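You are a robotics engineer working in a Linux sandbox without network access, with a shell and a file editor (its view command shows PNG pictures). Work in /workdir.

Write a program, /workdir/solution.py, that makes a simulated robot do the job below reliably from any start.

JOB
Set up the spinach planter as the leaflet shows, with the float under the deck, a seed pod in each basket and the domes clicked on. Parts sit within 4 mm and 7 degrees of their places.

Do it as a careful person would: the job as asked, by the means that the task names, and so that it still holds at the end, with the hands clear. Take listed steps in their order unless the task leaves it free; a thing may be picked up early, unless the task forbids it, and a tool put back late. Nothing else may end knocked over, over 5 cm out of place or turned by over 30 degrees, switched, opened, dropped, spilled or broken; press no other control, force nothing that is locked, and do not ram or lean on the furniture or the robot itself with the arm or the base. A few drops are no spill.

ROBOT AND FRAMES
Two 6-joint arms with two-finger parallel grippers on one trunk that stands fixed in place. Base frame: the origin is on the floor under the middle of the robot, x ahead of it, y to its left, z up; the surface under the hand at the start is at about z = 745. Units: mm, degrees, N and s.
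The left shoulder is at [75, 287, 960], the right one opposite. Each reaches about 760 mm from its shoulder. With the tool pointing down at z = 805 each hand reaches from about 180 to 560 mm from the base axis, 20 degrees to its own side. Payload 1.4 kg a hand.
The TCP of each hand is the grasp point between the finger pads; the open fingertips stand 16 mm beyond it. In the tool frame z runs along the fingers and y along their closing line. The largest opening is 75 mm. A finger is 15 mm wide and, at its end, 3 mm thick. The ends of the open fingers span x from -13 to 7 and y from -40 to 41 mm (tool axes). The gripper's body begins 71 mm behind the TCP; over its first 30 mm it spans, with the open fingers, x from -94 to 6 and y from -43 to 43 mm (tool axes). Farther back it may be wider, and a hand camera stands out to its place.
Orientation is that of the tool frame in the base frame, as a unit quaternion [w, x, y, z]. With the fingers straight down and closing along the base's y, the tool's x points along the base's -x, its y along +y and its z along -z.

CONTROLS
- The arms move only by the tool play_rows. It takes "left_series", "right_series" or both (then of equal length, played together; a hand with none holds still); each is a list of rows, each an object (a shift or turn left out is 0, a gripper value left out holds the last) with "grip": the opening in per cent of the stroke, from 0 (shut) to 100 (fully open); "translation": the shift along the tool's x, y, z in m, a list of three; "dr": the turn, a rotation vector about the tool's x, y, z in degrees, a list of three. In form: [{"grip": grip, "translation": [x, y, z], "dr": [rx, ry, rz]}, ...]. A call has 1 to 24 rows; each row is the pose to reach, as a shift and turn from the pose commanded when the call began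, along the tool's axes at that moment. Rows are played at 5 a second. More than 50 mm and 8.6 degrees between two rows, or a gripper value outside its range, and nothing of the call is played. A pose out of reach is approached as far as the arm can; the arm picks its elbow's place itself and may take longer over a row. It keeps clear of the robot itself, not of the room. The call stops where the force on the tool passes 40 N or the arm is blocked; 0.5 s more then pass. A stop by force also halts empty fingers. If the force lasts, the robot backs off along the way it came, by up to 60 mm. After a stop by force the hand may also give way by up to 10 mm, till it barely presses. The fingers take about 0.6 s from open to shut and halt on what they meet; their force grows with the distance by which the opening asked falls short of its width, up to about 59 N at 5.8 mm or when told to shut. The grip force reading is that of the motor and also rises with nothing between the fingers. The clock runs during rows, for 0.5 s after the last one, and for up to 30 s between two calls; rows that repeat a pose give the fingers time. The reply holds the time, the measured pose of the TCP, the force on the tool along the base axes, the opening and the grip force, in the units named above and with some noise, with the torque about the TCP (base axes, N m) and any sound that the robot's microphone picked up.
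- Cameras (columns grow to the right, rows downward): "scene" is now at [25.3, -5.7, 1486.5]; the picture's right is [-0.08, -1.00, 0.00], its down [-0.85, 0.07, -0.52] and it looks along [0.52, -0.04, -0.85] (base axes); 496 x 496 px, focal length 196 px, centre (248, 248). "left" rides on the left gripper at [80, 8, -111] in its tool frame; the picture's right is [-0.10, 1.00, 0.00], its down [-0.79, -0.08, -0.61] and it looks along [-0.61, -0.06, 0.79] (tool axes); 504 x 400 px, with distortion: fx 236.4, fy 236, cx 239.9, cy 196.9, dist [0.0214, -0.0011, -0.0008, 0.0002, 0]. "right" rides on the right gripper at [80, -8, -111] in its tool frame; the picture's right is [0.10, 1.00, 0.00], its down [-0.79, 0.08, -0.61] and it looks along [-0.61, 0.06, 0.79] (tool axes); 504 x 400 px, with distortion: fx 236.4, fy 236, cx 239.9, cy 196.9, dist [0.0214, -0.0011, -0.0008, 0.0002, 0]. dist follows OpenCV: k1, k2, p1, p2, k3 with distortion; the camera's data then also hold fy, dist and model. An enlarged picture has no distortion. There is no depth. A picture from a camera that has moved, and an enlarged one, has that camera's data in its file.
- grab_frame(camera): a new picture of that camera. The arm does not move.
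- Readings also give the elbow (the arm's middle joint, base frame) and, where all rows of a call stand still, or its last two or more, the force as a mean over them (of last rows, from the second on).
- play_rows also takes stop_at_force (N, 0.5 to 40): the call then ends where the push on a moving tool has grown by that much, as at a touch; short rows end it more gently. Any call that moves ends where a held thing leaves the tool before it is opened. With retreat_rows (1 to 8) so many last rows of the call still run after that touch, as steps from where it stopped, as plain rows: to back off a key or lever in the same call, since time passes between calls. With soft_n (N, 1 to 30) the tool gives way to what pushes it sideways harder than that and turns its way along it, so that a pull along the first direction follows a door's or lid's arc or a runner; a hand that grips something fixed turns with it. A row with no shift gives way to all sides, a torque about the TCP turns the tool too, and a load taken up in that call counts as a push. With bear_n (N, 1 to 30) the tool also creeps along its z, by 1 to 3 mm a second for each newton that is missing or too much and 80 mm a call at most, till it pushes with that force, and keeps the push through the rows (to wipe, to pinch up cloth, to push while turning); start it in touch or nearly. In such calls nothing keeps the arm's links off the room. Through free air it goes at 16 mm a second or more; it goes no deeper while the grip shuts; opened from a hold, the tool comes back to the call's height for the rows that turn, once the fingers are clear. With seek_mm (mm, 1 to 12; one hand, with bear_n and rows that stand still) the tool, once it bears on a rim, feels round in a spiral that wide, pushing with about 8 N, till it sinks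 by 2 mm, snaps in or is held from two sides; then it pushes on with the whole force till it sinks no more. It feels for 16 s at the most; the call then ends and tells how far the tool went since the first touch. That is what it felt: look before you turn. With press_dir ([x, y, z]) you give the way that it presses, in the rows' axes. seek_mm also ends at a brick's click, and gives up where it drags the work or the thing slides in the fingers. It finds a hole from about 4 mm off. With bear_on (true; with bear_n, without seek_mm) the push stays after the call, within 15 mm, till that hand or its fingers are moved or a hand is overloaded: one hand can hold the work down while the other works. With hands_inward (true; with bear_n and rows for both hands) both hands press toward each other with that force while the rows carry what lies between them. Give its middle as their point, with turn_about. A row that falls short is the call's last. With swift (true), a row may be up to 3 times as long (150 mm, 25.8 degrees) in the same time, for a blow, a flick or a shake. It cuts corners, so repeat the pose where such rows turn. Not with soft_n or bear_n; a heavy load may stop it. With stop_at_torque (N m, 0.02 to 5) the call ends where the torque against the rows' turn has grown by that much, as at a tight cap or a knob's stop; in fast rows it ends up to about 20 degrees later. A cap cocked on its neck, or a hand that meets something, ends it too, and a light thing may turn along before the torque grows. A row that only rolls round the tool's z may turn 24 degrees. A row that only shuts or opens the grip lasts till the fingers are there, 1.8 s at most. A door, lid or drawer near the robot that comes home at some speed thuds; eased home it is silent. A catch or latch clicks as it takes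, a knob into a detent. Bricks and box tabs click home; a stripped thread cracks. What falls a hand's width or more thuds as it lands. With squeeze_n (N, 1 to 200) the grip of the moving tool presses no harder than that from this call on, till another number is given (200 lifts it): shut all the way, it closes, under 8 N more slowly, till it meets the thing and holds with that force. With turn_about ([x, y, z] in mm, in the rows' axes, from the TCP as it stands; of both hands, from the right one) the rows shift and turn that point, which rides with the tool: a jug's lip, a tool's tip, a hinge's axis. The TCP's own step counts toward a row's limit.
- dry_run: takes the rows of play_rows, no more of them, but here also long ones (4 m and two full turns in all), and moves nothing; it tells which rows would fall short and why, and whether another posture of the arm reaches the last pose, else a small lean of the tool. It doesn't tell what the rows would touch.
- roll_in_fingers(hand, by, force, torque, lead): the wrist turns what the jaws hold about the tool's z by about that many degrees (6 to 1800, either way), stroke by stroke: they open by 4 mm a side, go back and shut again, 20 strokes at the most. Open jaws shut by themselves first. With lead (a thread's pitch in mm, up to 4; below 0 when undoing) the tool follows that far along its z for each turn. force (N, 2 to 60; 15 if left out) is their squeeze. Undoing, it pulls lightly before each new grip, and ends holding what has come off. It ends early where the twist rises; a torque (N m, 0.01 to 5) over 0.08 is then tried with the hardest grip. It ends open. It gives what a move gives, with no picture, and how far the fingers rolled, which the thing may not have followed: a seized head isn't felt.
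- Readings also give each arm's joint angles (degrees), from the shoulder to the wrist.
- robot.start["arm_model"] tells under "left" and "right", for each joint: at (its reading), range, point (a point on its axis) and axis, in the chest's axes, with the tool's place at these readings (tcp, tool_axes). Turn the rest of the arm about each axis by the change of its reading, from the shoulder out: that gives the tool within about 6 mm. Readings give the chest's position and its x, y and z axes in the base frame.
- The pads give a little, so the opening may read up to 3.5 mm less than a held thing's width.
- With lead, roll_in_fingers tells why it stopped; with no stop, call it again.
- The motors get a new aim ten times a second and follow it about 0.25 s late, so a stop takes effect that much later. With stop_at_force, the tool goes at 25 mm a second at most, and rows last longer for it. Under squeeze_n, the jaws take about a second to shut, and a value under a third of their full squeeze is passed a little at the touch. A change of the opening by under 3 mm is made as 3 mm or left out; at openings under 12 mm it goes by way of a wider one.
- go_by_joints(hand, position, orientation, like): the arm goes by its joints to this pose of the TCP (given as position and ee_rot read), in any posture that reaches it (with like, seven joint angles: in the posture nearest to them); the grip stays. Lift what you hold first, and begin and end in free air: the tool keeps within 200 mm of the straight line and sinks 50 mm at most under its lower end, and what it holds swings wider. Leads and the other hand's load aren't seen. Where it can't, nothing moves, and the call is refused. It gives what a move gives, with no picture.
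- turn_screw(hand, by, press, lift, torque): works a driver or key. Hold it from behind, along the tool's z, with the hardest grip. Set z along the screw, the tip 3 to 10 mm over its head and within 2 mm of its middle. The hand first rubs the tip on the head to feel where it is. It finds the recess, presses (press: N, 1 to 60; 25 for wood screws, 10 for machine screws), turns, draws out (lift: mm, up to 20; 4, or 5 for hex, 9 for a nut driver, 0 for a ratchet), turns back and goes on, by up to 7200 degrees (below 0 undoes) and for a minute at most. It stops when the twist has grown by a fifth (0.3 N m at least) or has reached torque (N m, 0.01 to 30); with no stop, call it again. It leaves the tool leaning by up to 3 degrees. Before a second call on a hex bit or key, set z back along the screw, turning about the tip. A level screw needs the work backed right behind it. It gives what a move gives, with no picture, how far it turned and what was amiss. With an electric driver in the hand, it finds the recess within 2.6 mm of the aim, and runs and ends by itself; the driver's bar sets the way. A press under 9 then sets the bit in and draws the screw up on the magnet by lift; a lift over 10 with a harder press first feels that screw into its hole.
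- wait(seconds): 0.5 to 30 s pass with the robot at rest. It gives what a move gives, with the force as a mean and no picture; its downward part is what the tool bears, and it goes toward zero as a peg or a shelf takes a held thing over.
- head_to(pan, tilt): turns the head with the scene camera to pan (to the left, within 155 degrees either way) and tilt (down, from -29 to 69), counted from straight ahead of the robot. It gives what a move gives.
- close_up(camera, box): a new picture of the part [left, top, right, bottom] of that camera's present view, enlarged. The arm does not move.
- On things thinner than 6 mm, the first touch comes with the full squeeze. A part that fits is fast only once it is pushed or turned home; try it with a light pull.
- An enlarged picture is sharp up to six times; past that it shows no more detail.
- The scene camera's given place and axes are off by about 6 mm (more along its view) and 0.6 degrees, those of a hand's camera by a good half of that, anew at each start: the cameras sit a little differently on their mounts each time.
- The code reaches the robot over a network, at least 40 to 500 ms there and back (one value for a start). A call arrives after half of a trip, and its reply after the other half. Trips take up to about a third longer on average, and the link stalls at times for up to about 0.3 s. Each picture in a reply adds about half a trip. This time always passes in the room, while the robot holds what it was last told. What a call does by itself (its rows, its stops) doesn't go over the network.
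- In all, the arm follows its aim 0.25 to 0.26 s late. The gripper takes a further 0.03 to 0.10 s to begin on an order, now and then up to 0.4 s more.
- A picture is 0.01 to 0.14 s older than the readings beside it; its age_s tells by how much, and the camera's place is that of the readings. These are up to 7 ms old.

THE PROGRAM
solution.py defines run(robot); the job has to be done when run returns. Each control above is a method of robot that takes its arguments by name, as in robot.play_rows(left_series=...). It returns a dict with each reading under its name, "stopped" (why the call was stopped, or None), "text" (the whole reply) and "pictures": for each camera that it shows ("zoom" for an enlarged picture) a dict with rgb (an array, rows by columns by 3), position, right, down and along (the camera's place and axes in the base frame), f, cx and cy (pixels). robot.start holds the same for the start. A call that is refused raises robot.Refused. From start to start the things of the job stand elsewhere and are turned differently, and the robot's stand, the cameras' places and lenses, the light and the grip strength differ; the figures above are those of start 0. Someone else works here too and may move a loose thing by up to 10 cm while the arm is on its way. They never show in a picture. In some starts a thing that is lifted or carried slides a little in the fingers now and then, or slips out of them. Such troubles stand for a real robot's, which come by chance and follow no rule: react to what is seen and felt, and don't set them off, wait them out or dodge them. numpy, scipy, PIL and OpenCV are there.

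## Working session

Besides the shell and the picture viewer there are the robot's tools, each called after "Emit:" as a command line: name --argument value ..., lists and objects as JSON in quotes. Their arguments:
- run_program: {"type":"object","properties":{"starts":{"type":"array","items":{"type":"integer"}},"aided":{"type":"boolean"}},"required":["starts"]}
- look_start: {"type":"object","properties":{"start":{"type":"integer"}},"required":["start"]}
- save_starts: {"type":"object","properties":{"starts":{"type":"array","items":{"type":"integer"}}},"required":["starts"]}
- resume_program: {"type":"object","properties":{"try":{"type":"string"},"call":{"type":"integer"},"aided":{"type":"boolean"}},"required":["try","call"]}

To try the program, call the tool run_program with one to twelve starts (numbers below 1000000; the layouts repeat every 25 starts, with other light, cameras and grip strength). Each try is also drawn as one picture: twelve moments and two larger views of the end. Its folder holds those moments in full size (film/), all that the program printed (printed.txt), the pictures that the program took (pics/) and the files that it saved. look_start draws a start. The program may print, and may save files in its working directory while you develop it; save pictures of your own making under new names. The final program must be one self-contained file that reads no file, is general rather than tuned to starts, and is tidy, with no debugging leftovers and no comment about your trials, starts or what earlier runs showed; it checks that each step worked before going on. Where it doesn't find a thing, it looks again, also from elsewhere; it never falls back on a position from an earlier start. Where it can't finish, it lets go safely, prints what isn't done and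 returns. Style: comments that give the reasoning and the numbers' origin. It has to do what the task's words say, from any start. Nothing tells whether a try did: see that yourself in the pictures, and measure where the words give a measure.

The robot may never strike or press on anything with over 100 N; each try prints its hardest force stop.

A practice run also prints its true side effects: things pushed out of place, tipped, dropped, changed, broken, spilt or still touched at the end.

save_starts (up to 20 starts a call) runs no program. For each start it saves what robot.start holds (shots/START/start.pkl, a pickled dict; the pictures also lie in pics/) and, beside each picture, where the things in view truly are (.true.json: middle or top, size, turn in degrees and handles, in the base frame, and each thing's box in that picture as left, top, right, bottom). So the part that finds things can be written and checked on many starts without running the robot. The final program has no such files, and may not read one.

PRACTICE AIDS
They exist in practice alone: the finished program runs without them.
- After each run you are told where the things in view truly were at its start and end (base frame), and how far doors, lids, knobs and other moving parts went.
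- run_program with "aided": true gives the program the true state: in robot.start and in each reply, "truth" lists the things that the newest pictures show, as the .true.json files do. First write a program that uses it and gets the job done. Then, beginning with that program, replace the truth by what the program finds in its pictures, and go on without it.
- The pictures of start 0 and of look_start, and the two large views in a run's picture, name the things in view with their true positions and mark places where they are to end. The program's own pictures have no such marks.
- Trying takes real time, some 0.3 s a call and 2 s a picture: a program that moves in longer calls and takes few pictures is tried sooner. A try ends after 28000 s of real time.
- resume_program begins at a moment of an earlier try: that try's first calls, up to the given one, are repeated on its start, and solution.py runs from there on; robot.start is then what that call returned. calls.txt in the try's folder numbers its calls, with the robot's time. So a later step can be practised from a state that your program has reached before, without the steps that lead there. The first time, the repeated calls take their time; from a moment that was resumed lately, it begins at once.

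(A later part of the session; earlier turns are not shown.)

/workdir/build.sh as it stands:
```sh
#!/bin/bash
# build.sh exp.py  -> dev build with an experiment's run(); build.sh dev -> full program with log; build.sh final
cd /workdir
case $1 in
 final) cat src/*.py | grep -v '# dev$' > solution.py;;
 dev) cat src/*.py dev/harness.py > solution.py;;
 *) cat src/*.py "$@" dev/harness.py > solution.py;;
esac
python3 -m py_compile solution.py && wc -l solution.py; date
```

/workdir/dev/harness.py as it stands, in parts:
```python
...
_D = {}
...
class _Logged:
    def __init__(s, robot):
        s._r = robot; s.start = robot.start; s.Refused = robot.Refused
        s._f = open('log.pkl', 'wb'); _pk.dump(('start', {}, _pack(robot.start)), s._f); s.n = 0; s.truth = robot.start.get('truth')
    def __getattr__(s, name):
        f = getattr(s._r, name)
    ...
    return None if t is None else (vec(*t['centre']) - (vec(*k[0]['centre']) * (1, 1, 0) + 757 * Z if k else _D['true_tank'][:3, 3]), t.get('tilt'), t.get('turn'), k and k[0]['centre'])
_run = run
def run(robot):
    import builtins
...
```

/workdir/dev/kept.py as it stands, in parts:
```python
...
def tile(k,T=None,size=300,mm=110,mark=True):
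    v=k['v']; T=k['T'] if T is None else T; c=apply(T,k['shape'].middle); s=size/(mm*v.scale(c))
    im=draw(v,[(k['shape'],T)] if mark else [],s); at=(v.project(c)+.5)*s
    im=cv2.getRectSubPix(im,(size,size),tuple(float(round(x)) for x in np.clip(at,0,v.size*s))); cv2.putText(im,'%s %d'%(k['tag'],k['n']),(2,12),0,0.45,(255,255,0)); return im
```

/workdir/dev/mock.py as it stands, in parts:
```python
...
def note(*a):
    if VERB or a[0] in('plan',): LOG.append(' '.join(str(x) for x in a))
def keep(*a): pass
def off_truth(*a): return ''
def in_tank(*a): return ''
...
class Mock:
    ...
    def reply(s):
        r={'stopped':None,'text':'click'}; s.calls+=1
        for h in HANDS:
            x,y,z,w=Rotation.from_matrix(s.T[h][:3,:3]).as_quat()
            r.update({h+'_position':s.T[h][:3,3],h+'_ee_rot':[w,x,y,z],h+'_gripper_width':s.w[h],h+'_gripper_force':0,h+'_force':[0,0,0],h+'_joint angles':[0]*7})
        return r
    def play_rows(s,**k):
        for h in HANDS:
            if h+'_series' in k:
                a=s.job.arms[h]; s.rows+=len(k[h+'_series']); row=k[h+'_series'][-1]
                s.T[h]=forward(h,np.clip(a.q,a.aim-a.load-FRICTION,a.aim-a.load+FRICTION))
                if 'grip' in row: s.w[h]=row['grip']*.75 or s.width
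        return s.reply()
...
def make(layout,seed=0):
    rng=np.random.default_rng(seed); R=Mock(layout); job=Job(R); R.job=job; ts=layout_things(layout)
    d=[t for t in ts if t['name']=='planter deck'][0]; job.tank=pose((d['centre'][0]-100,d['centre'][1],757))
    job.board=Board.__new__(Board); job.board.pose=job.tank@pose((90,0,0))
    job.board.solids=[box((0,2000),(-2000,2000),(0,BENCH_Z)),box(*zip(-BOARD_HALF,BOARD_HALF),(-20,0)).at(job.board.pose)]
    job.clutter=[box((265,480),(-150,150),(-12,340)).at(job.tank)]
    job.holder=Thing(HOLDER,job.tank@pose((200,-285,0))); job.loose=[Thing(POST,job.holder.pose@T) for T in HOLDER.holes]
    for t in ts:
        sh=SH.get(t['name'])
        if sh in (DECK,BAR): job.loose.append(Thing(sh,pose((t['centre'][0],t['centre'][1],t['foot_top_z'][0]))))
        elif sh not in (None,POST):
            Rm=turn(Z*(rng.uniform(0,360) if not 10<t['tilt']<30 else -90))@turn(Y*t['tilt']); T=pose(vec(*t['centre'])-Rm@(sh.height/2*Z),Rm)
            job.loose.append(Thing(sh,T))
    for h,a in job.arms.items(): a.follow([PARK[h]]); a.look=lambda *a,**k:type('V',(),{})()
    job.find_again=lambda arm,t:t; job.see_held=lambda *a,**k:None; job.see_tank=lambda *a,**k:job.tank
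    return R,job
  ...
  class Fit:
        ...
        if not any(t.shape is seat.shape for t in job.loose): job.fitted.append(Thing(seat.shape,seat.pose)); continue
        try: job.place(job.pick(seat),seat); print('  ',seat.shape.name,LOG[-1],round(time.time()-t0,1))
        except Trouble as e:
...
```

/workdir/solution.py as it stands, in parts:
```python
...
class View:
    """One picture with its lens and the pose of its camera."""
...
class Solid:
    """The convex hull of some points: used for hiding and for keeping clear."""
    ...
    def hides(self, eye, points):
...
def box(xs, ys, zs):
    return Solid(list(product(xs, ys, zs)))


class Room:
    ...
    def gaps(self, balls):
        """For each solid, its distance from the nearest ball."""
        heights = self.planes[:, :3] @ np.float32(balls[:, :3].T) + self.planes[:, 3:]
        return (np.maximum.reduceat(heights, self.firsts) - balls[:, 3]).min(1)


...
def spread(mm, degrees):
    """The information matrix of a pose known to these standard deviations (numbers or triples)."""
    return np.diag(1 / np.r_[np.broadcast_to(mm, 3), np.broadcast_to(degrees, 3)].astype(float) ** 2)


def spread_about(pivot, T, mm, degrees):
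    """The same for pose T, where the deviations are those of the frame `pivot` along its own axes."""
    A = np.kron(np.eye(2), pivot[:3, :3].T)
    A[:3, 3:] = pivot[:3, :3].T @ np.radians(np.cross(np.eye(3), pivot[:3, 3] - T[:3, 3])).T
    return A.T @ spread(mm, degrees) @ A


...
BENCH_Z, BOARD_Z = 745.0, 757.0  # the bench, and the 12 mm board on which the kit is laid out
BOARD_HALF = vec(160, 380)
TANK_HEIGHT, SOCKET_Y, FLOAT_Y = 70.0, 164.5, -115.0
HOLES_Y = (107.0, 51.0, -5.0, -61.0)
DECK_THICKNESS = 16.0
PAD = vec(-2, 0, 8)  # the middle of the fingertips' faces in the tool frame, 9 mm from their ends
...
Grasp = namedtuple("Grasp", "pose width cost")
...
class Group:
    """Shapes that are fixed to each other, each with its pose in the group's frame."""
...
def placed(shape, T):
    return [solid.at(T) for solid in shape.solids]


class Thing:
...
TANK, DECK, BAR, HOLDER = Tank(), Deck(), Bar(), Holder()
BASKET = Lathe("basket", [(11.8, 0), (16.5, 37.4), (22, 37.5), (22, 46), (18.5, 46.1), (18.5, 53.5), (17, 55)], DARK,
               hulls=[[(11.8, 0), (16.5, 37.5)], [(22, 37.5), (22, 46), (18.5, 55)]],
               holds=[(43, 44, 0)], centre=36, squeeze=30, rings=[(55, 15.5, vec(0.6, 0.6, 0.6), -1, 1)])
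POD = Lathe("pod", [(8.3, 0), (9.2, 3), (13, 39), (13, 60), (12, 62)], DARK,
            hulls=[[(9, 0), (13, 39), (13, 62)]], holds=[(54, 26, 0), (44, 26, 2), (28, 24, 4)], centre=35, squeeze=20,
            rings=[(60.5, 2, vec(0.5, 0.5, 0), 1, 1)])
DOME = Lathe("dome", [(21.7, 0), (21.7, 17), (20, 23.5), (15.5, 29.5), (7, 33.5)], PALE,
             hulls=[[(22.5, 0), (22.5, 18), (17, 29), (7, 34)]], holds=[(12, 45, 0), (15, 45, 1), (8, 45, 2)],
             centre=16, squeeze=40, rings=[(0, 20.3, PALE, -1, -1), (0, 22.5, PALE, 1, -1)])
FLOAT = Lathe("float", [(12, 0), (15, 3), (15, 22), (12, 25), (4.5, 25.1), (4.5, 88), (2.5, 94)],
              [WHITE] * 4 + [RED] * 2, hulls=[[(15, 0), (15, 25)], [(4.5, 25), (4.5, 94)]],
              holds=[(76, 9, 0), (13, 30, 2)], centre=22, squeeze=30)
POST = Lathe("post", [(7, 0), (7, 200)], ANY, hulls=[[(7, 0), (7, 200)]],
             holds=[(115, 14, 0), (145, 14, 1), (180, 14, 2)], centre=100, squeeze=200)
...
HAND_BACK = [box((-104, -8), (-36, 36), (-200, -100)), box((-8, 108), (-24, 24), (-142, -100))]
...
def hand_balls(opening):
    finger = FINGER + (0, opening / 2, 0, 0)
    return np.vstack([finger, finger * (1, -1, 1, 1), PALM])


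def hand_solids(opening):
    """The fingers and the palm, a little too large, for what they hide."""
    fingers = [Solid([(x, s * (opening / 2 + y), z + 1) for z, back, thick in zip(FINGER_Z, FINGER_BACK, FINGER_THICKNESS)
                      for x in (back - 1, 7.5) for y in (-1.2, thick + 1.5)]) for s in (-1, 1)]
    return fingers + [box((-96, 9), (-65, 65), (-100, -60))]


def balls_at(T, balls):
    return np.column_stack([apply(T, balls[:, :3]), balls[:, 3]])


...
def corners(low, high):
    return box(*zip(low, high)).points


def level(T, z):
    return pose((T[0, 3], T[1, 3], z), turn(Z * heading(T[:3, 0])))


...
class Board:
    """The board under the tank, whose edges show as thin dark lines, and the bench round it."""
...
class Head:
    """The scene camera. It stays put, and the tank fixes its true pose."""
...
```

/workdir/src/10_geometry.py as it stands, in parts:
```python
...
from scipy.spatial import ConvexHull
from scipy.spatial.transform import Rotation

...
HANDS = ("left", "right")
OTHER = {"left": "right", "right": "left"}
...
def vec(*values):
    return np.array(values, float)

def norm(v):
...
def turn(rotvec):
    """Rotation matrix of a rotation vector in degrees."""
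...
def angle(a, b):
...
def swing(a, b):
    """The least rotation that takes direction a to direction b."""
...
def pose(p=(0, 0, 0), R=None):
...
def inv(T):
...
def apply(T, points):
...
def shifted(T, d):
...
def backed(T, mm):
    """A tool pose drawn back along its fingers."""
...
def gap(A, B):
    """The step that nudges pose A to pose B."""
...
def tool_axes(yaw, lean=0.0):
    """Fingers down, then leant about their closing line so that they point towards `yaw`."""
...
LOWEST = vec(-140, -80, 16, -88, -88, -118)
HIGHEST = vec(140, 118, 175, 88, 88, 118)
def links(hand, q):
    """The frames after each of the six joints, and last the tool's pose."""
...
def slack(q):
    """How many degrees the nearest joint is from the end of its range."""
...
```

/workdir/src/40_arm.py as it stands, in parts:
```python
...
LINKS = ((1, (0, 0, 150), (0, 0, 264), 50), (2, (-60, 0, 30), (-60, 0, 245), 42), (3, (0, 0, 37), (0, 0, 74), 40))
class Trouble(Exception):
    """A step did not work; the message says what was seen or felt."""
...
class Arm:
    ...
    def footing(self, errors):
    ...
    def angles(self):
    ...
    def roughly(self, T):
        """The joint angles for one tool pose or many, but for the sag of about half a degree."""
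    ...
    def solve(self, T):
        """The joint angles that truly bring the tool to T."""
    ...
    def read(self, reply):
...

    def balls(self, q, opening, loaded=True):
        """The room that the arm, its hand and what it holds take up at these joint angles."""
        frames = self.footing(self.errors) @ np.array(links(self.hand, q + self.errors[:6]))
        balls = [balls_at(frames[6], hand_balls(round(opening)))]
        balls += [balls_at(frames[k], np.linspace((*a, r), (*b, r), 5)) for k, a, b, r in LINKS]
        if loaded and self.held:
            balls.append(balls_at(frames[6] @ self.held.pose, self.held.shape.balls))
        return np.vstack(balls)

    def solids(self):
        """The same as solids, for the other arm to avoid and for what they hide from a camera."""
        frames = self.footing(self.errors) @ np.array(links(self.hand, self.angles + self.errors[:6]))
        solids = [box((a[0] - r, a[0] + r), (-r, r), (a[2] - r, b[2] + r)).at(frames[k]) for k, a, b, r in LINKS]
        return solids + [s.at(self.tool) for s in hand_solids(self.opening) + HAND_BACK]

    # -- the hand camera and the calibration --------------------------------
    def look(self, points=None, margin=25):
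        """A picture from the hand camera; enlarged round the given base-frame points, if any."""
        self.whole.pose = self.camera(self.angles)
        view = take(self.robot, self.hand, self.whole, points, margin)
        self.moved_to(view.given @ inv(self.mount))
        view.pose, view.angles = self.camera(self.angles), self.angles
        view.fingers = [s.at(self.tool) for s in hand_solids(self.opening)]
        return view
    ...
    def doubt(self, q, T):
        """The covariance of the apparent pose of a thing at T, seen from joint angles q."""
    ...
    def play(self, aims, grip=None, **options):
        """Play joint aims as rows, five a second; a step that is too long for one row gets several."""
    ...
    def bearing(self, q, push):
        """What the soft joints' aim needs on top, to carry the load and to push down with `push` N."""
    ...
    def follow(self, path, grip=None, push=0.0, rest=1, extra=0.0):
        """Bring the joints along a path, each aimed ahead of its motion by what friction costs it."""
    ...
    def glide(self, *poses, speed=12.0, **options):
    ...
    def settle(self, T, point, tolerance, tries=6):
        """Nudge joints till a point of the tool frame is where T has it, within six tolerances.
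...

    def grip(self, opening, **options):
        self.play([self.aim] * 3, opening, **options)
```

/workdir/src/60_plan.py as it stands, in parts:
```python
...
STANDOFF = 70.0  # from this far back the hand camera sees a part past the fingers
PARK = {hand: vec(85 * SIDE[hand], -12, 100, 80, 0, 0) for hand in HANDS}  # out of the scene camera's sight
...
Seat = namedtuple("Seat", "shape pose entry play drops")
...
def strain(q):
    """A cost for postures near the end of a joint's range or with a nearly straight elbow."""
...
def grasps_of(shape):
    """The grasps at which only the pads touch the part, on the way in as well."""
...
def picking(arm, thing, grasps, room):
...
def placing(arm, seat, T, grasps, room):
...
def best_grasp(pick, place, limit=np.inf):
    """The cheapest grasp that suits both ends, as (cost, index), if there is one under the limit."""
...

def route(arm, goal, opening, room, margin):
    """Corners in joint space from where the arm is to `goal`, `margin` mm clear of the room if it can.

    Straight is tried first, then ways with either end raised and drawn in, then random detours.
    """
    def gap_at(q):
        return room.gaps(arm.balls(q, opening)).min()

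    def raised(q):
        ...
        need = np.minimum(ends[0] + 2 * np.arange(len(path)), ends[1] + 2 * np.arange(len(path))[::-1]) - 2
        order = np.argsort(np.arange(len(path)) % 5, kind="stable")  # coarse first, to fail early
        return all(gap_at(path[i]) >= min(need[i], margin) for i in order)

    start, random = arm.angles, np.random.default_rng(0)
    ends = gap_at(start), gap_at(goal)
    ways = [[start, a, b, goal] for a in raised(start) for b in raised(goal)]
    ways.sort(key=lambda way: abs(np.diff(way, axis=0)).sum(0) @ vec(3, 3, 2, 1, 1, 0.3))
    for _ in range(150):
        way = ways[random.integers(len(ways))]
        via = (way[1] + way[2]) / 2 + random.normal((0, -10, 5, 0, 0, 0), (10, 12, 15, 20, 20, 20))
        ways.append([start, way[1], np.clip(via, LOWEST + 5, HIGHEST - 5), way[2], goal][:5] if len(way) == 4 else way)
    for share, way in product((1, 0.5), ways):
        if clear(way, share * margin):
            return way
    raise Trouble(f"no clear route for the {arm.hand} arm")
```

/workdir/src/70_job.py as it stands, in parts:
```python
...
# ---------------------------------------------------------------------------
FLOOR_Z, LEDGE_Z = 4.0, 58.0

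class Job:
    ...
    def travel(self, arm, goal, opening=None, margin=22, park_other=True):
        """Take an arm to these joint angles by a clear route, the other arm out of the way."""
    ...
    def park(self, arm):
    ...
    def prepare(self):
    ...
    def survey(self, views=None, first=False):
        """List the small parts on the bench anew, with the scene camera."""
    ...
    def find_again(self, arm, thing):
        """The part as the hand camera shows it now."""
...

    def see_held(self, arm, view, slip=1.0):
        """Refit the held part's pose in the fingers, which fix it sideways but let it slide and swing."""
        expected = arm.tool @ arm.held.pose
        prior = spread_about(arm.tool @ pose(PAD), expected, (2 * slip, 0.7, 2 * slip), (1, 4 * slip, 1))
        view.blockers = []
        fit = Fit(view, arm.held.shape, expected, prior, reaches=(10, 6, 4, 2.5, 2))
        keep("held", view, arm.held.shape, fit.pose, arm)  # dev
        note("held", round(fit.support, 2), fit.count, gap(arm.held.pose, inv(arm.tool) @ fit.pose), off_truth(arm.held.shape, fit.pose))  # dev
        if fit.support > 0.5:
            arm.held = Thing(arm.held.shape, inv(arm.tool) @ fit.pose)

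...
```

```bash
cd /workdir && python3 - <<'E'
p='src/60_plan.py'; s=open(p).read()
s=s.replace('''def route(arm, goal''','''def apart(a, b):
    """The distance between two sets of balls."""
    return float((cdist(a[:, :3], b[:, :3]) - a[:, 3:] - b[:, 3]).min())


def second_grasps(first, place):
    """How the other hand can take a part from grasp `first` and seat it: (cost, grasp), the best first."""
    giver = np.vstack([balls_at(backed(first.pose, back), hand_balls(round(first.width + more)))
                       for back, more in ((0, 0), (0, 14), (25, 14))])
    own, found = np.array([g.cost for g in place.grasps]), []
    for i in np.argsort(own + place.bounds.min(1))[:40]:
        grasp = place.grasps[i]
        for spin in range(0, 360, 15) if np.isfinite(place.best(i).cost) else ():
            T = pose(R=turn(Z * spin)) @ grasp.pose
            free = min(apart(giver, balls_at(backed(T, back), hand_balls(grasp.width + more)))
                       for back, more in ((0, 0), (0, 18), (25, 18)))
            if free > 3:
                found.append((own[i] + place.best(i).cost + max(12 - free, 0) / 2, grasp._replace(pose=T)))
    return sorted(found, key=lambda f: f[0])


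def meeting(giver, taker, grasps, room, spot):
    """The tool poses near a spot at which one hand can take what the other holds, by one of these grasps."""
    axes = np.array([turn(Z * yaw) @ turn(Y * -lean) @ tool_axes(roll) for yaw, lean, roll in
                     product(range(-120, 121, 15), range(30, 121, 15), range(-180, 180, 20))])
    offsets = np.array(list(product((-60, 0), (-60, 0, 60), (0, 50))))
    gives = np.tile(np.eye(4), (len(offsets), len(axes), 1, 1))
    gives[..., :3, :3], gives[..., :3, 3] = axes, spot + offsets[:, None]
    costs = strain(giver.roughly(np.array([gives, backed(gives, 50)]))).max(0) + np.linalg.norm(offsets, axis=1)[:, None] / 60
    gives, costs, best = gives[np.isfinite(costs)], costs[np.isfinite(costs)], (np.inf,)
    costs = costs + abs(giver.roughly(gives)[:, 3:]).max(1) / 60
    for own, grasp in grasps[:12]:
        takes = gives @ giver.held.pose @ grasp.pose
        q = taker.roughly(np.array([takes, backed(takes, STANDOFF)]))
        total = own + costs + strain(q).max(0) + np.nan_to_num(abs(q[0, :, 3:]).max(1)) / 60
        for k in np.argsort(total)[:60]:
            if total[k] >= best[0]:
                break
            a, b = giver.balls(giver.roughly(gives[k]), 75), taker.balls(q[0, k], 75)
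            if room.gaps(np.vstack([a, b])).min() > 25 and apart(giver.link_balls(giver.roughly(gives[k])), b) > 20 \\
                    and apart(taker.link_balls(q[0, k]), a) > 20:
                best = total[k], gives[k], grasp
    if len(best) == 1:
        raise Trouble(f"no place for the hands to pass the {giver.held.shape.name}")
    return best[1:]


def route(arm, goal''')
s=s.replace('''    for _ in range(150):
        way = ways[random.integers(len(ways))]
        via = (way[1] + way[2]) / 2 + random.normal((0, -10, 5, 0, 0, 0), (10, 12, 15, 20, 20, 20))
        ways.append([start, way[1], np.clip(via, LOWEST + 5, HIGHEST - 5), way[2], goal][:5] if len(way) == 4 else way)
''','''    for k in random.integers(len(ways), size=150):
        _, a, b, _ = ways[k]
        via = (a + b) / 2 + random.normal((0, -10, 5, 0, 0, 0), (10, 12, 15, 20, 20, 20))
        ways.append([start, a, np.clip(via, LOWEST + 5, HIGHEST - 5), b, goal])
''')
open(p,'w').write(s)

p='src/10_geometry.py'; s=open(p).read()
s=s.replace("from scipy.spatial.transform","from scipy.spatial.distance import cdist\nfrom scipy.spatial.transform")
open(p,'w').write(s)

p='src/40_arm.py'; s=open(p).read()
a=s.index('    def balls(self, q'); b=s.index('    # -- the hand camera')
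s=s[:a]+'''    def frames(self, q):
        return self.footing(self.errors) @ np.array(links(self.hand, q + self.errors[:6]))

    def link_balls(self, q):
        frames = self.frames(q)
        return np.vstack([balls_at(frames[k], np.linspace((*a, r), (*b, r), 5)) for k, a, b, r in LINKS])

    def balls(self, q, opening, loaded=True):
        """The room that the arm, its hand and what it holds take up at these joint angles."""
        tool = self.frames(q)[6]
        held = [balls_at(tool @ self.held.pose, self.held.shape.balls)] if loaded and self.held else []
        return np.vstack([self.link_balls(q), balls_at(tool, hand_balls(round(opening)))] + held)

    def solids(self):
        """The same as solids, for the other arm to avoid."""
        frames, hand = self.frames(self.angles), hand_solids(self.opening) + HAND_BACK
        solids = [box((a[0] - r, a[0] + r), (-r, r), (a[2] - r, b[2] + r)).at(frames[k]) for k, a, b, r in LINKS]
        return solids + [solid.at(frames[6]) for solid in hand + (self.held.solids if self.held else [])]

'''+s[b:]
a=s.index('    def grip(self, opening')
s=s[:a]+'''    def grip(self, opening, **options):
        """Move the fingers. The aims go back to where the joints are, or these would creep meanwhile."""
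        self.load = self.bearing(self.q, 0)
        self.play([self.q + self.load] * 2, opening, **options)
'''
open(p,'w').write(s)

p='src/70_job.py'; s=open(p).read()
s=s.replace("FLOOR_Z, LEDGE_Z = 4.0, 58.0","FLOOR_Z, LEDGE_Z, BASKET_Z, POD_Z = 4.0, 62.0, 38.5, 42.0  # where the parts' undersides end, in the tank")
a=s.index('    def see_held(self')
s=s[:a]+'''    def still_there(self, arm, thing):
        """A last look from close by, as someone may have moved the part."""
        view = arm.look(thing.points if thing.shape not in (DECK, BAR, POST) else None)
        view.blockers = self.solids(without=thing)
        fit = Fit(view, thing.shape, thing.pose, spread(1.5, 1.5 if thing.shape is not POST else 0.5), reaches=(8, 5, 3, 2))
        keep("close", view, thing.shape, fit.pose, arm)  # dev
        note("close", round(fit.support, 2), fit.count, round(fit.surprise, 1), gap(thing.pose, fit.pose), off_truth(thing.shape, fit.pose))  # dev
        if fit.support < 0.45:
            raise Trouble(f"the {thing.shape.name} is no longer under the hand")

    def see_held(self, arm, view, slip=1.0):
        """Refit the held part's pose in the fingers, which fix it sideways but let it slide and swing."""
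        expected, fingers = arm.tool @ arm.held.pose, view.fingers
        prior = spread_about(arm.tool @ pose(PAD), expected, (1.5 * slip, 0.7, 1.5 * slip), (1, 3 * slip, 1))
        view.blockers, view.fingers = [], fingers + (self.solids() if arm.held.shape is not DECK else [])
        fit = Fit(view, arm.held.shape, expected, prior, reaches=(10, 6, 4, 2.5, 2))
        view.fingers = fingers
        keep("held", view, arm.held.shape, fit.pose, arm)  # dev
        note("held", round(fit.support, 2), fit.count, round(fit.surprise, 1), gap(arm.held.pose, inv(arm.tool) @ fit.pose), off_truth(arm.held.shape, fit.pose))  # dev
        if fit.support > 0.5:
            arm.held = Thing(arm.held.shape, inv(arm.tool) @ fit.pose)

    def see_tank(self, arm, view, hidden=()):
        """The tank's pose as this arm sees it from its present posture."""
        plain = [thing for thing in self.fitted if thing.shape in (DECK, BASKET)]
        view.blockers = [s.at(self.tank) for thing in self.fitted + list(hidden) if thing not in plain for s in thing.solids]
        view.blockers += placed(arm.held.shape, arm.tool @ arm.held.pose) if arm.held else []
        prior = np.linalg.inv(2 * arm.doubt(view.angles, self.tank) + np.diag(vec(2, 2, 0, 0, 0, 0.5) ** 2))
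        fit = Fit(view, Group([(TANK, np.eye(4))] + [(t.shape, t.pose) for t in plain]), self.tank, prior, reaches=(8, 6, 4, 2.5, 2))
        keep("tank", view, TANK, fit.pose, arm)  # dev
        note("tank", round(fit.support, 2), fit.count, round(fit.surprise, 1), gap(self.tank, fit.pose))  # dev
        return fit.pose if fit.support > 0.5 else self.tank

    # -- handling -----------------------------------------------------------
    def plan(self, seat, things, arms):
        """The best (arm, thing, grasp, stance) for bringing one of these things to a seat."""
        grasps, best, limit = grasps_of(seat.shape), None, np.inf
        places = {hand: placing(arm, seat, self.tank @ seat.pose, grasps, self.room()) for hand, arm in self.arms.items()}
        picks = [(arm, thing, picking(arm, thing, grasps, self.room(without=thing))) for arm in arms for thing in things]
        for arm, thing, pick in picks:
            limit, i = best_grasp(pick, places[arm.hand], limit)
            if i is not None:
                best = arm, thing, grasps[i], pick.best(i)
        # A part that lies the wrong way up for both hands is passed from one to the other.
        for arm, thing, pick in picks if isinstance(seat.shape, Lathe) and limit > 14 else ():
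            own = np.array([g.cost for g in grasps]) / 2 + 8
            order = [i for i in np.argsort(own + pick.bounds.min(1))[:30] if own[i] + pick.best(i).cost < limit]
            for i in sorted(order, key=lambda i: own[i] + pick.best(i).cost)[:4]:
                for cost, _ in second_grasps(grasps[i], places[OTHER[arm.hand]])[:1]:
                    if own[i] + pick.best(i).cost + cost < limit:
                        limit, best = own[i] + pick.best(i).cost + cost, (arm, thing, grasps[i], pick.best(i))
        if best is None:
            raise Trouble(f"no way to bring a {seat.shape.name} to its place")
        note("plan", best[0].hand, round(limit, 1), best[1].middle, "tilt", round(angle(best[1].pose[:3, 2], Z)), "q", best[0].roughly(best[3].tool).round(), best[3].opening, "hold", apply(best[2].pose, PAD), round(angle(best[2].pose[:3, 2], -Z)))  # dev
        return best

    def pick(self, seat):
        shape = seat.shape
        arm, thing, grasp, stance = self.plan(seat, [t for t in self.loose if t.shape is shape], self.arms.values())
        self.travel(arm, arm.solve(backed(stance.tool, STANDOFF)), stance.opening)
        self.loose[self.loose.index(thing)] = thing = self.find_again(arm, thing)
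        arm, thing, grasp, stance = self.plan(seat, [thing], [arm])
        step = gap(arm.tool, backed(stance.tool, STANDOFF))
        if norm(step[:3]) > 15 or norm(step[3:]) > 15:
            self.travel(arm, arm.solve(backed(stance.tool, STANDOFF)), stance.opening)
        arm.glide(backed(stance.tool, STANDOFF - 10), backed(stance.tool, 32), grip=stance.opening)
        self.still_there(arm, thing)
        arm.glide(stance.tool, speed=8)
        arm.settle(stance.tool, PAD, vec(2, 2, 1.5, 2, 2, 2 if shape not in (DECK, BAR) else 1), 3)
        tool = arm.tool  # dev
        self.close_on(arm, shape, grasp, stance.tool)
        note("grip", gap(stance.tool, tool), "width", arm.opening, arm.reply[arm.hand + "_gripper_force"], "moved", gap(tool, arm.tool))  # dev
        self.loose.remove(thing)
        arm.glide(shifted(stance.tool, (50 if shape is POST else 20) * Z), speed=8)
        note("lift", arm.aim - arm.load - arm.angles, arm.reply[arm.hand + "_force"])  # dev
        self.see_held(arm, arm.look(apply(arm.tool, arm.held.points)))
        return arm

    def close_on(self, arm, shape, grasp, tool):
        """Shut the fingers on a part for which `tool` was the right pose; they centre it sideways."""
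        arm.grip(0, squeeze_n=shape.squeeze)
        if not -5 < arm.opening - grasp.width < 4:
            raise Trouble(f"the fingers closed to {arm.opening:.0f} mm on the {shape.name}")
        off = apply(inv(arm.tool) @ tool, PAD) - PAD
        arm.held = Thing(shape, shifted(inv(grasp.pose), off * (1, 0, 1)))

    def stance_for(self, arm, seat, tank):
        """The tool's pose with the held part seated, and the height and opening at which to let go."""
        stance = placing(arm, seat, tank @ seat.pose, [Grasp(inv(arm.held.pose), arm.opening + 1, 0)], self.room()).best(0)
        if stance.tool is None:
            return None
        drop = apply(inv(tank @ seat.pose) @ stance.tool @ arm.held.pose, 0 * Z)[2]
        return shifted(stance.tool, -drop * Z), drop, stance.opening

    def hand_over(self, giver, seat):
        """Pass the held part to the other hand, over the board behind the tank."""
        taker, shape = self.arms[OTHER[giver.hand]], seat.shape
        place = placing(taker, seat, self.tank @ seat.pose, grasps_of(shape), self.room())
        first = Grasp(inv(giver.held.pose), giver.opening, 0)
        tool, grasp = meeting(giver, taker, second_grasps(first, place), self.room(), apply(self.tank, (110, 0, 180)))
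        self.travel(giver, giver.solve(tool))
        self.see_held(giver, giver.look(apply(giver.tool, giver.held.points)))
        tool = giver.tool @ giver.held.pose @ grasp.pose
        note("meet", tool[:3, 3], giver.q, taker.solve(tool), "hold", apply(grasp.pose, PAD), round(angle(grasp.pose[:3, 2], -Z)))  # dev
        self.travel(taker, taker.solve(backed(tool, STANDOFF)), grasp.width + 18, park_other=False)
        keep("meet", taker.look(), shape, giver.tool @ giver.held.pose, taker)  # dev
        taker.glide(backed(tool, 30), tool, speed=8)
        taker.settle(tool, PAD, vec(2, 2, 2, 3, 3, 3), 3)
        self.close_on(taker, shape, grasp, tool)
        note("taken", taker.opening, gap(tool, taker.tool))  # dev
        giver.held = None
        giver.grip(first.width + 14)
        giver.glide(backed(giver.tool, 50))
        self.travel(giver, PARK[giver.hand], park_other=False)
        return taker

    def lookout(self, arm, seat, seated):
        """A posture beside the seat from which the held part shows against wood, and the tank too."""
        options, room, assembly = [], self.room(), self.assembly()
        for aside, up in product((60, 80, 105, -60, -80, 0), (15, 35)):
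            tool = shifted(seated, aside * self.tank[:3, 0] + (seat.entry + up) * Z)
            q = arm.roughly(tool)
            if slack(q) > 2 and room.gaps(arm.balls(q, arm.opening)).min() > 10:
                eye, points = apply(tool, arm.mount[:3, 3]), apply(tool @ arm.held.pose, arm.held.shape.balls[:, :3])
                behind = np.any([solid.hides(eye, 3 * points - 2 * eye) for solid in assembly], 0).mean()
                options.append((4 * behind + abs(aside) / 100 + 0.5 * (aside < 0) + up / 50 + strain(q) / 2, tool))
        return arm.solve(min(options, key=lambda o: o[0])[1] if options else shifted(seated, (seat.entry + 15) * Z))

    def place(self, arm, seat):
        shape = seat.shape
        if self.stance_for(arm, seat, self.tank) is None and isinstance(shape, Lathe):
            arm, slip = self.hand_over(arm, seat), 2.0
        else:
            slip = 1.0
        self.travel(arm, self.lookout(arm, seat, self.stance_for(arm, seat, self.tank)[0]))
        view = arm.look()
        self.see_held(arm, view, slip)
        tank = self.see_tank(arm, view)
        seated, drop, opening = self.stance_for(arm, seat, tank)
        tip = arm.held.pose[:3, 3]
        tolerance = vec(seat.play / 2, seat.play / 2, 2, 1, 1, 0.3 if shape in (DECK, BAR) else 5)
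        note("place", "q", arm.q.round(), "drop", round(drop, 1), "open", opening)  # dev
        above = shifted(seated, (seat.entry + 15) * Z)
        if norm(gap(arm.tool, above)[3:]) > 20:
            self.travel(arm, arm.solve(above))
        stages = {FLOAT: (16,), DECK: (seat.entry + 4, TANK_HEIGHT - LEDGE_Z + 3)}.get(shape, (seat.entry + 4,))
        for way, height in zip(([above], []), stages):
            arm.glide(*way, shifted(seated, height * Z), speed=10)
            arm.settle(shifted(seated, height * Z), tip, tolerance)
            note("at", height, gap(shifted(seated, height * Z) @ pose(tip), arm.tool @ pose(tip)))  # dev
        if shape in (POST, BAR):  # dev
            v = arm.look(); keep("entry", v, shape, arm.tool @ arm.held.pose, arm); note(off_truth(shape, arm.tool @ arm.held.pose))  # dev
            keep("head", self.head.look(apply(self.tank, corners((-50, -185, 0), (50, 185, 290)))), shape, arm.tool @ arm.held.pose)  # dev
        arm.glide(shifted(seated, drop * Z), speed=6)
        note("in", gap(shifted(seated, drop * Z) @ pose(tip), arm.tool @ pose(tip)), arm.reply[arm.hand + "_force"])  # dev
        if shape in (DOME, POST, BAR):
            for force in (5, 10, 15, 20, 25, 30) if shape is DOME else (3, 6, 10, 15):
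                arm.follow([arm.solve(shifted(seated, min(arm.tool[2, 3] - seated[2, 3] - 2, 0 if shape is not DOME else -2) * Z))], push=force)
                note("push", force, gap(seated @ pose(tip), arm.tool @ pose(tip)), arm.reply[arm.hand + "_force"])  # dev
                if "click" in arm.reply["text"]:
                    break
            arm.follow([arm.angles], rest=1)
        at = arm.tool
        arm.held = None
        arm.grip(opening)
        arm.glide(backed(at, STANDOFF))
        view = arm.look()
        tank = self.see_tank(arm, view, [Thing(shape, seat.pose)])
        view.blockers = self.assembly(tank)[len(TANK.solids):] + [s.at(tank) for s in TANK.walls]
        fit = Fit(view, shape, tank @ seat.pose, spread(2, 2), reaches=(8, 6, 4, 2.5, 2))
        keep("placed", view, shape, fit.pose, arm)  # dev
        note("placed", round(fit.support, 2), fit.count, gap(tank @ seat.pose, fit.pose), "TRUE", in_tank(shape, fit.pose))  # dev
        self.fitted.append(Thing(shape, level(inv(tank) @ fit.pose, LEDGE_Z) if shape is DECK else seat.pose))
        self.tank = level(tank, BOARD_Z)

    def seats(self):
        yield Seat(FLOAT, pose((0, FLOAT_Y, FLOOR_Z)), TANK_HEIGHT - FLOOR_Z, 2.5, (2, 4, 7))
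        yield Seat(DECK, pose((0, 0, LEDGE_Z)), FLOOR_Z + FLOAT.height - LEDGE_Z, 1.4, (2, 4, 6))
        deck = next((thing.pose for thing in self.fitted if thing.shape is DECK), pose())
        holes = [level(deck @ pose(y * Y), 0) for y in HOLES_Y]
        for T in holes[::-1]:
            yield Seat(BASKET, shifted(T, BASKET_Z * Z), LEDGE_Z + DECK_THICKNESS - BASKET_Z, 4, (3, 5, 7, 9))
        for T in holes[::-1]:
            yield Seat(POD, shifted(T, POD_Z * Z), BASKET_Z + BASKET.height - POD_Z, 4, (4, 7, 10, 13, 17, 22))
        for T in holes:
            yield Seat(DOME, shifted(T, (BASKET_Z + 46) * Z), 15, 2, (0,))
        for y in (SOCKET_Y, -SOCKET_Y):
            yield Seat(POST, pose((0, y, 20)), 50, 1.5, (0,))
        yield Seat(BAR, pose((0, 0, 205)), 20, 1.5, (0,))

    def recover(self):
        for arm in self.arms.values():
            if abs(arm.q - PARK[arm.hand]).max() > 3:
                arm.held = None
                arm.grip(min(arm.opening + 20, 75))
                arm.glide(backed(arm.tool, 40))
        self.survey()


def run(robot):
    job = Job(robot)
    dev_start(job) or job.prepare()
    for k, seat in enumerate(job.seats()):
        if dev_skip(job, k, seat):  # dev
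            continue  # dev
        for _ in range(3):
            try:
                job.place(job.pick(seat), seat)
                break
            except Trouble as trouble:
                print(trouble)
                job.recover()
    for arm in job.arms.values():
        job.park(arm)
    job.head.look(apply(job.tank, corners((-50, -185, 0), (50, 185, 260))))
    print("done")
'''
open(p,'w').write(s)

p='dev/harness.py'; s=open(p).read()
s=s.replace("_run = run\n",'''_STATE = None
_ONLY = None
def dev_skip(job, k, seat):
    if _STATE and k < _D['k']: return True
    if _ONLY and not _ONLY(job, k, seat): return True
    th = lambda t: (t.shape.name, t.pose)
    st = dict(k=k, n=_D['R'].n, tank=job.tank, loose=[th(t) for t in job.loose], fitted=[th(t) for t in job.fitted], holder=job.holder.pose, board=job.board.pose,
              clutter=[s.points for s in job.clutter], M=_D.get('M'), true_tank=_D.get('true_tank'), correction=job.head.correction,
              arms={h: {n: getattr(a, n) for n in ('errors', 'covariance', 'aim', 'load', 'base_angle', 'mount', 'q')} for h, a in job.arms.items()})
    _pk.dump(st, open('state%02d.pkl' % k, 'wb'))
    note('=====', k, seat.shape.name)
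def dev_start(job):
    if not _STATE: return False
    import base64
    st = _pk.loads(base64.b64decode(_STATE)); S = {s.name: s for s in (DECK, BAR, BASKET, POD, DOME, FLOAT, POST)}
    _D.update(job=job, k=st['k'], M=st['M'], true_tank=st['true_tank'])
    job.tank = st['tank']; job.loose = [Thing(S[n], T) for n, T in st['loose']]; job.fitted = [Thing(S[n], T) for n, T in st['fitted']]
    job.holder = Thing(HOLDER, st['holder']); job.clutter = [Solid(p) for p in st['clutter']]
    job.board = Board.__new__(Board); job.board.pose = st['board']
    job.board.solids = [box((0, 2000), (-2000, 2000), (0, BENCH_Z)), box(*zip(-BOARD_HALF, BOARD_HALF), (-20, 0)).at(job.board.pose)]
    job.head = Head.__new__(Head); job.head.robot = job.robot; job.head.correction = st['correction']
    job.head.whole = View(job.robot.grab_frame(camera='scene')['pictures']['scene']); job.head.whole.pose = st['correction'] @ job.head.whole.given
    for h, a in job.arms.items(): a.__dict__.update(st['arms'][h])
    return True
_run = run
''')
s=s.replace("        s._r = robot; s.start = robot.start; s.Refused = robot.Refused\n","""        s._r = robot; s.start = robot.start; s.Refused = robot.Refused
        if _STATE: s.start = dict(robot.start, pictures={h: robot.grab_frame(camera=h)['pictures'][h] for h in HANDS})
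""")
open(p,'w').write(s)

p='dev/mock.py'; s=open(p).read()
s=s.replace("job.find_again=lambda arm,t:t;","job.find_again=lambda arm,t:t; job.still_there=lambda *a:None; job.head=type('H',(),{'look':lambda *a:0})();")
s=s.replace("a[0] in('plan',)","a[0] in('plan','meet')").replace("LOG[-1],round","LOG[1:],round")
s=s.replace("row['grip']*.75 or s.width","row['grip']*.75 or s.width")
open(p,'w').write(s)
E
cat > resume.sh <<'E'
#!/bin/bash
# resume.sh RUN K [extra.py] -> dev build that goes on from checkpoint K of that run; prints the call number
cd /workdir
cat src/*.py dev/harness.py $3 > solution.py
python3 - <<P
import pickle,base64
b=open('runs/$1/state%02d.pkl'%$2,'rb').read(); print('call',pickle.loads(b)['n'])
open('solution.py','a').write('\n_STATE = %r\n'%base64.b64encode(b))
P
E
chmod +x resume.sh; sed -i 's#\*) cat src/\*.py "$@" dev/harness.py#*) cat src/*.py dev/harness.py "$@"#' build.sh
(python3 dev/mock.py 2 5 9 > /tmp/m1.txt 2>&1 &  python3 dev/mock.py 1 3 11 > /tmp/m2.txt 2>&1; wait); sleep 5; cat /tmp/m1.txt /tmp/m2.txt | grep -v "tilt 0 q" | cut -c1-330
```

```text
layout 2 [ 316. -130.  757.]
   pod ['plan left 14.3 [598.9 145.5 757.4] tilt 84 q [-20.  72.  41.  55. -20. -56.] 40 hold [ 2.6  0.  45.5] 60'] 41.0
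   dome ['plan right 11.8 [ 279.  -581.   762.8] tilt 180 q [-45.  34. 111.  35.   0. -84.] 65 hold [ 0.  0. 12.] 180', 'meet [ 429.4 -114.8  988.3] [  5.4   6.4 147.8 -64.9 -54.8   0.1] [-30.3  51.4  85.5 -48.7  69.6 -91. ] hold [ 0.  0. 12.] 20'] 8.5
210 1672
layout 5 [416. -80. 757.]
   basket ['plan left 13.2 [565.  376.  764.5] tilt 180 q [ 13.  67.  50.  63.  -0. -90.] 64 hold [ 0.  0. 40.] 180', 'meet [ 531.2 -102.8  937.4] [-22.9  65.4  68.3 -45.2  66.3 -80.7] [  5.1  40.   85.1  23.5 -78.9 -68.7] hold [-0.  -0.5 46. ] 10'] 17.8
   pod ['plan left 12.6 [475.5 331.3 757.4] tilt 84 q [-4. 51. 83. 48. -4. 64.] 46 hold [-3.   0.  44.5] 80'] 12.0
   dome ['plan right 3.1 [ 387.  -484.8  767.3] tilt 16 q [-37.  45.  94.  45.  -4.  53.] 65 hold [ 0.  0. 12.] 10'] 5.3
207 1703
layout 9 [416. -80. 757.]
   float TROUBLE the fingers closed to 8 mm on the float [(array([ 480.1, -528.3,  759.9]), 99)] ['plan right 12.9 [ 480.1 -528.3  759.9] tilt 99 q [-22.  62.  60.  58.   1. -72.] 50 hold [ 0.  0. 13.] 100']
193 1471
layout 1 [366.  70. 757.]
   basket ['plan left 7.9 [528.  499.1 765.2] tilt 75 q [ 34.  67.  53.  55.  19. -58.] 64 hold [-2.6  0.  44.5] 60'] 4.4
   basket ['plan left 8.6 [447.5 471.9 764.1] tilt 76 q [ 25.  30. 139. -36.  -3. -22.] 64 hold [ 1.5  0.  45.6] 30'] 5.2
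   dome ['plan right 4.1 [ 317.  -330.8  767.3] tilt 18 q [ -8.  18. 138.  23.  12.  82.] 65 hold [ 0.  0. 12.] 30'] 6.7
   dome ['plan right 5.1 [ 574.  -331.8  767.3] tilt 17 q [-10.  73.  38.  64. -11.  37.] 65 hold [-0.5  0.  18. ] 10'] 8.2
189 1515
layout 3 [416.  70. 757.]
   dome ['plan right 11.5 [ 579.  -381.   762.8] tilt 180 q [-8. 59. 65. 38.  7. 20.] 65 hold [ 0.  0. 12.] 160', 'meet [528.8  85.3 985. ] [ 21.8  58.4  69.9 -39.8 -67.4  80.7] [ -8.   31.8 116.7 -66.9  62.8   2.5] hold [ 0.  0. 12.] 0'] 13.4
221 1749
layout 11 [ 316. -130.  757.]
   float TROUBLE the fingers closed to 8 mm on the float [(array([ 296.1, -587.3,  759.9]), 99)] ['plan right 13.0 [ 296.1 -587.3  759.9] tilt 99 q [-55.  38. 105.  37.   2.  76.] 50 hold [ 0.  0. 13.] 100']
   basket ['plan left 7.7 [282.9 276.9 765.2] tilt 75 q [-29.  20. 141.  25. -14.  68.] 58 hold [-2.6  0.  44.5] 60'] 14.4
195 1549
```

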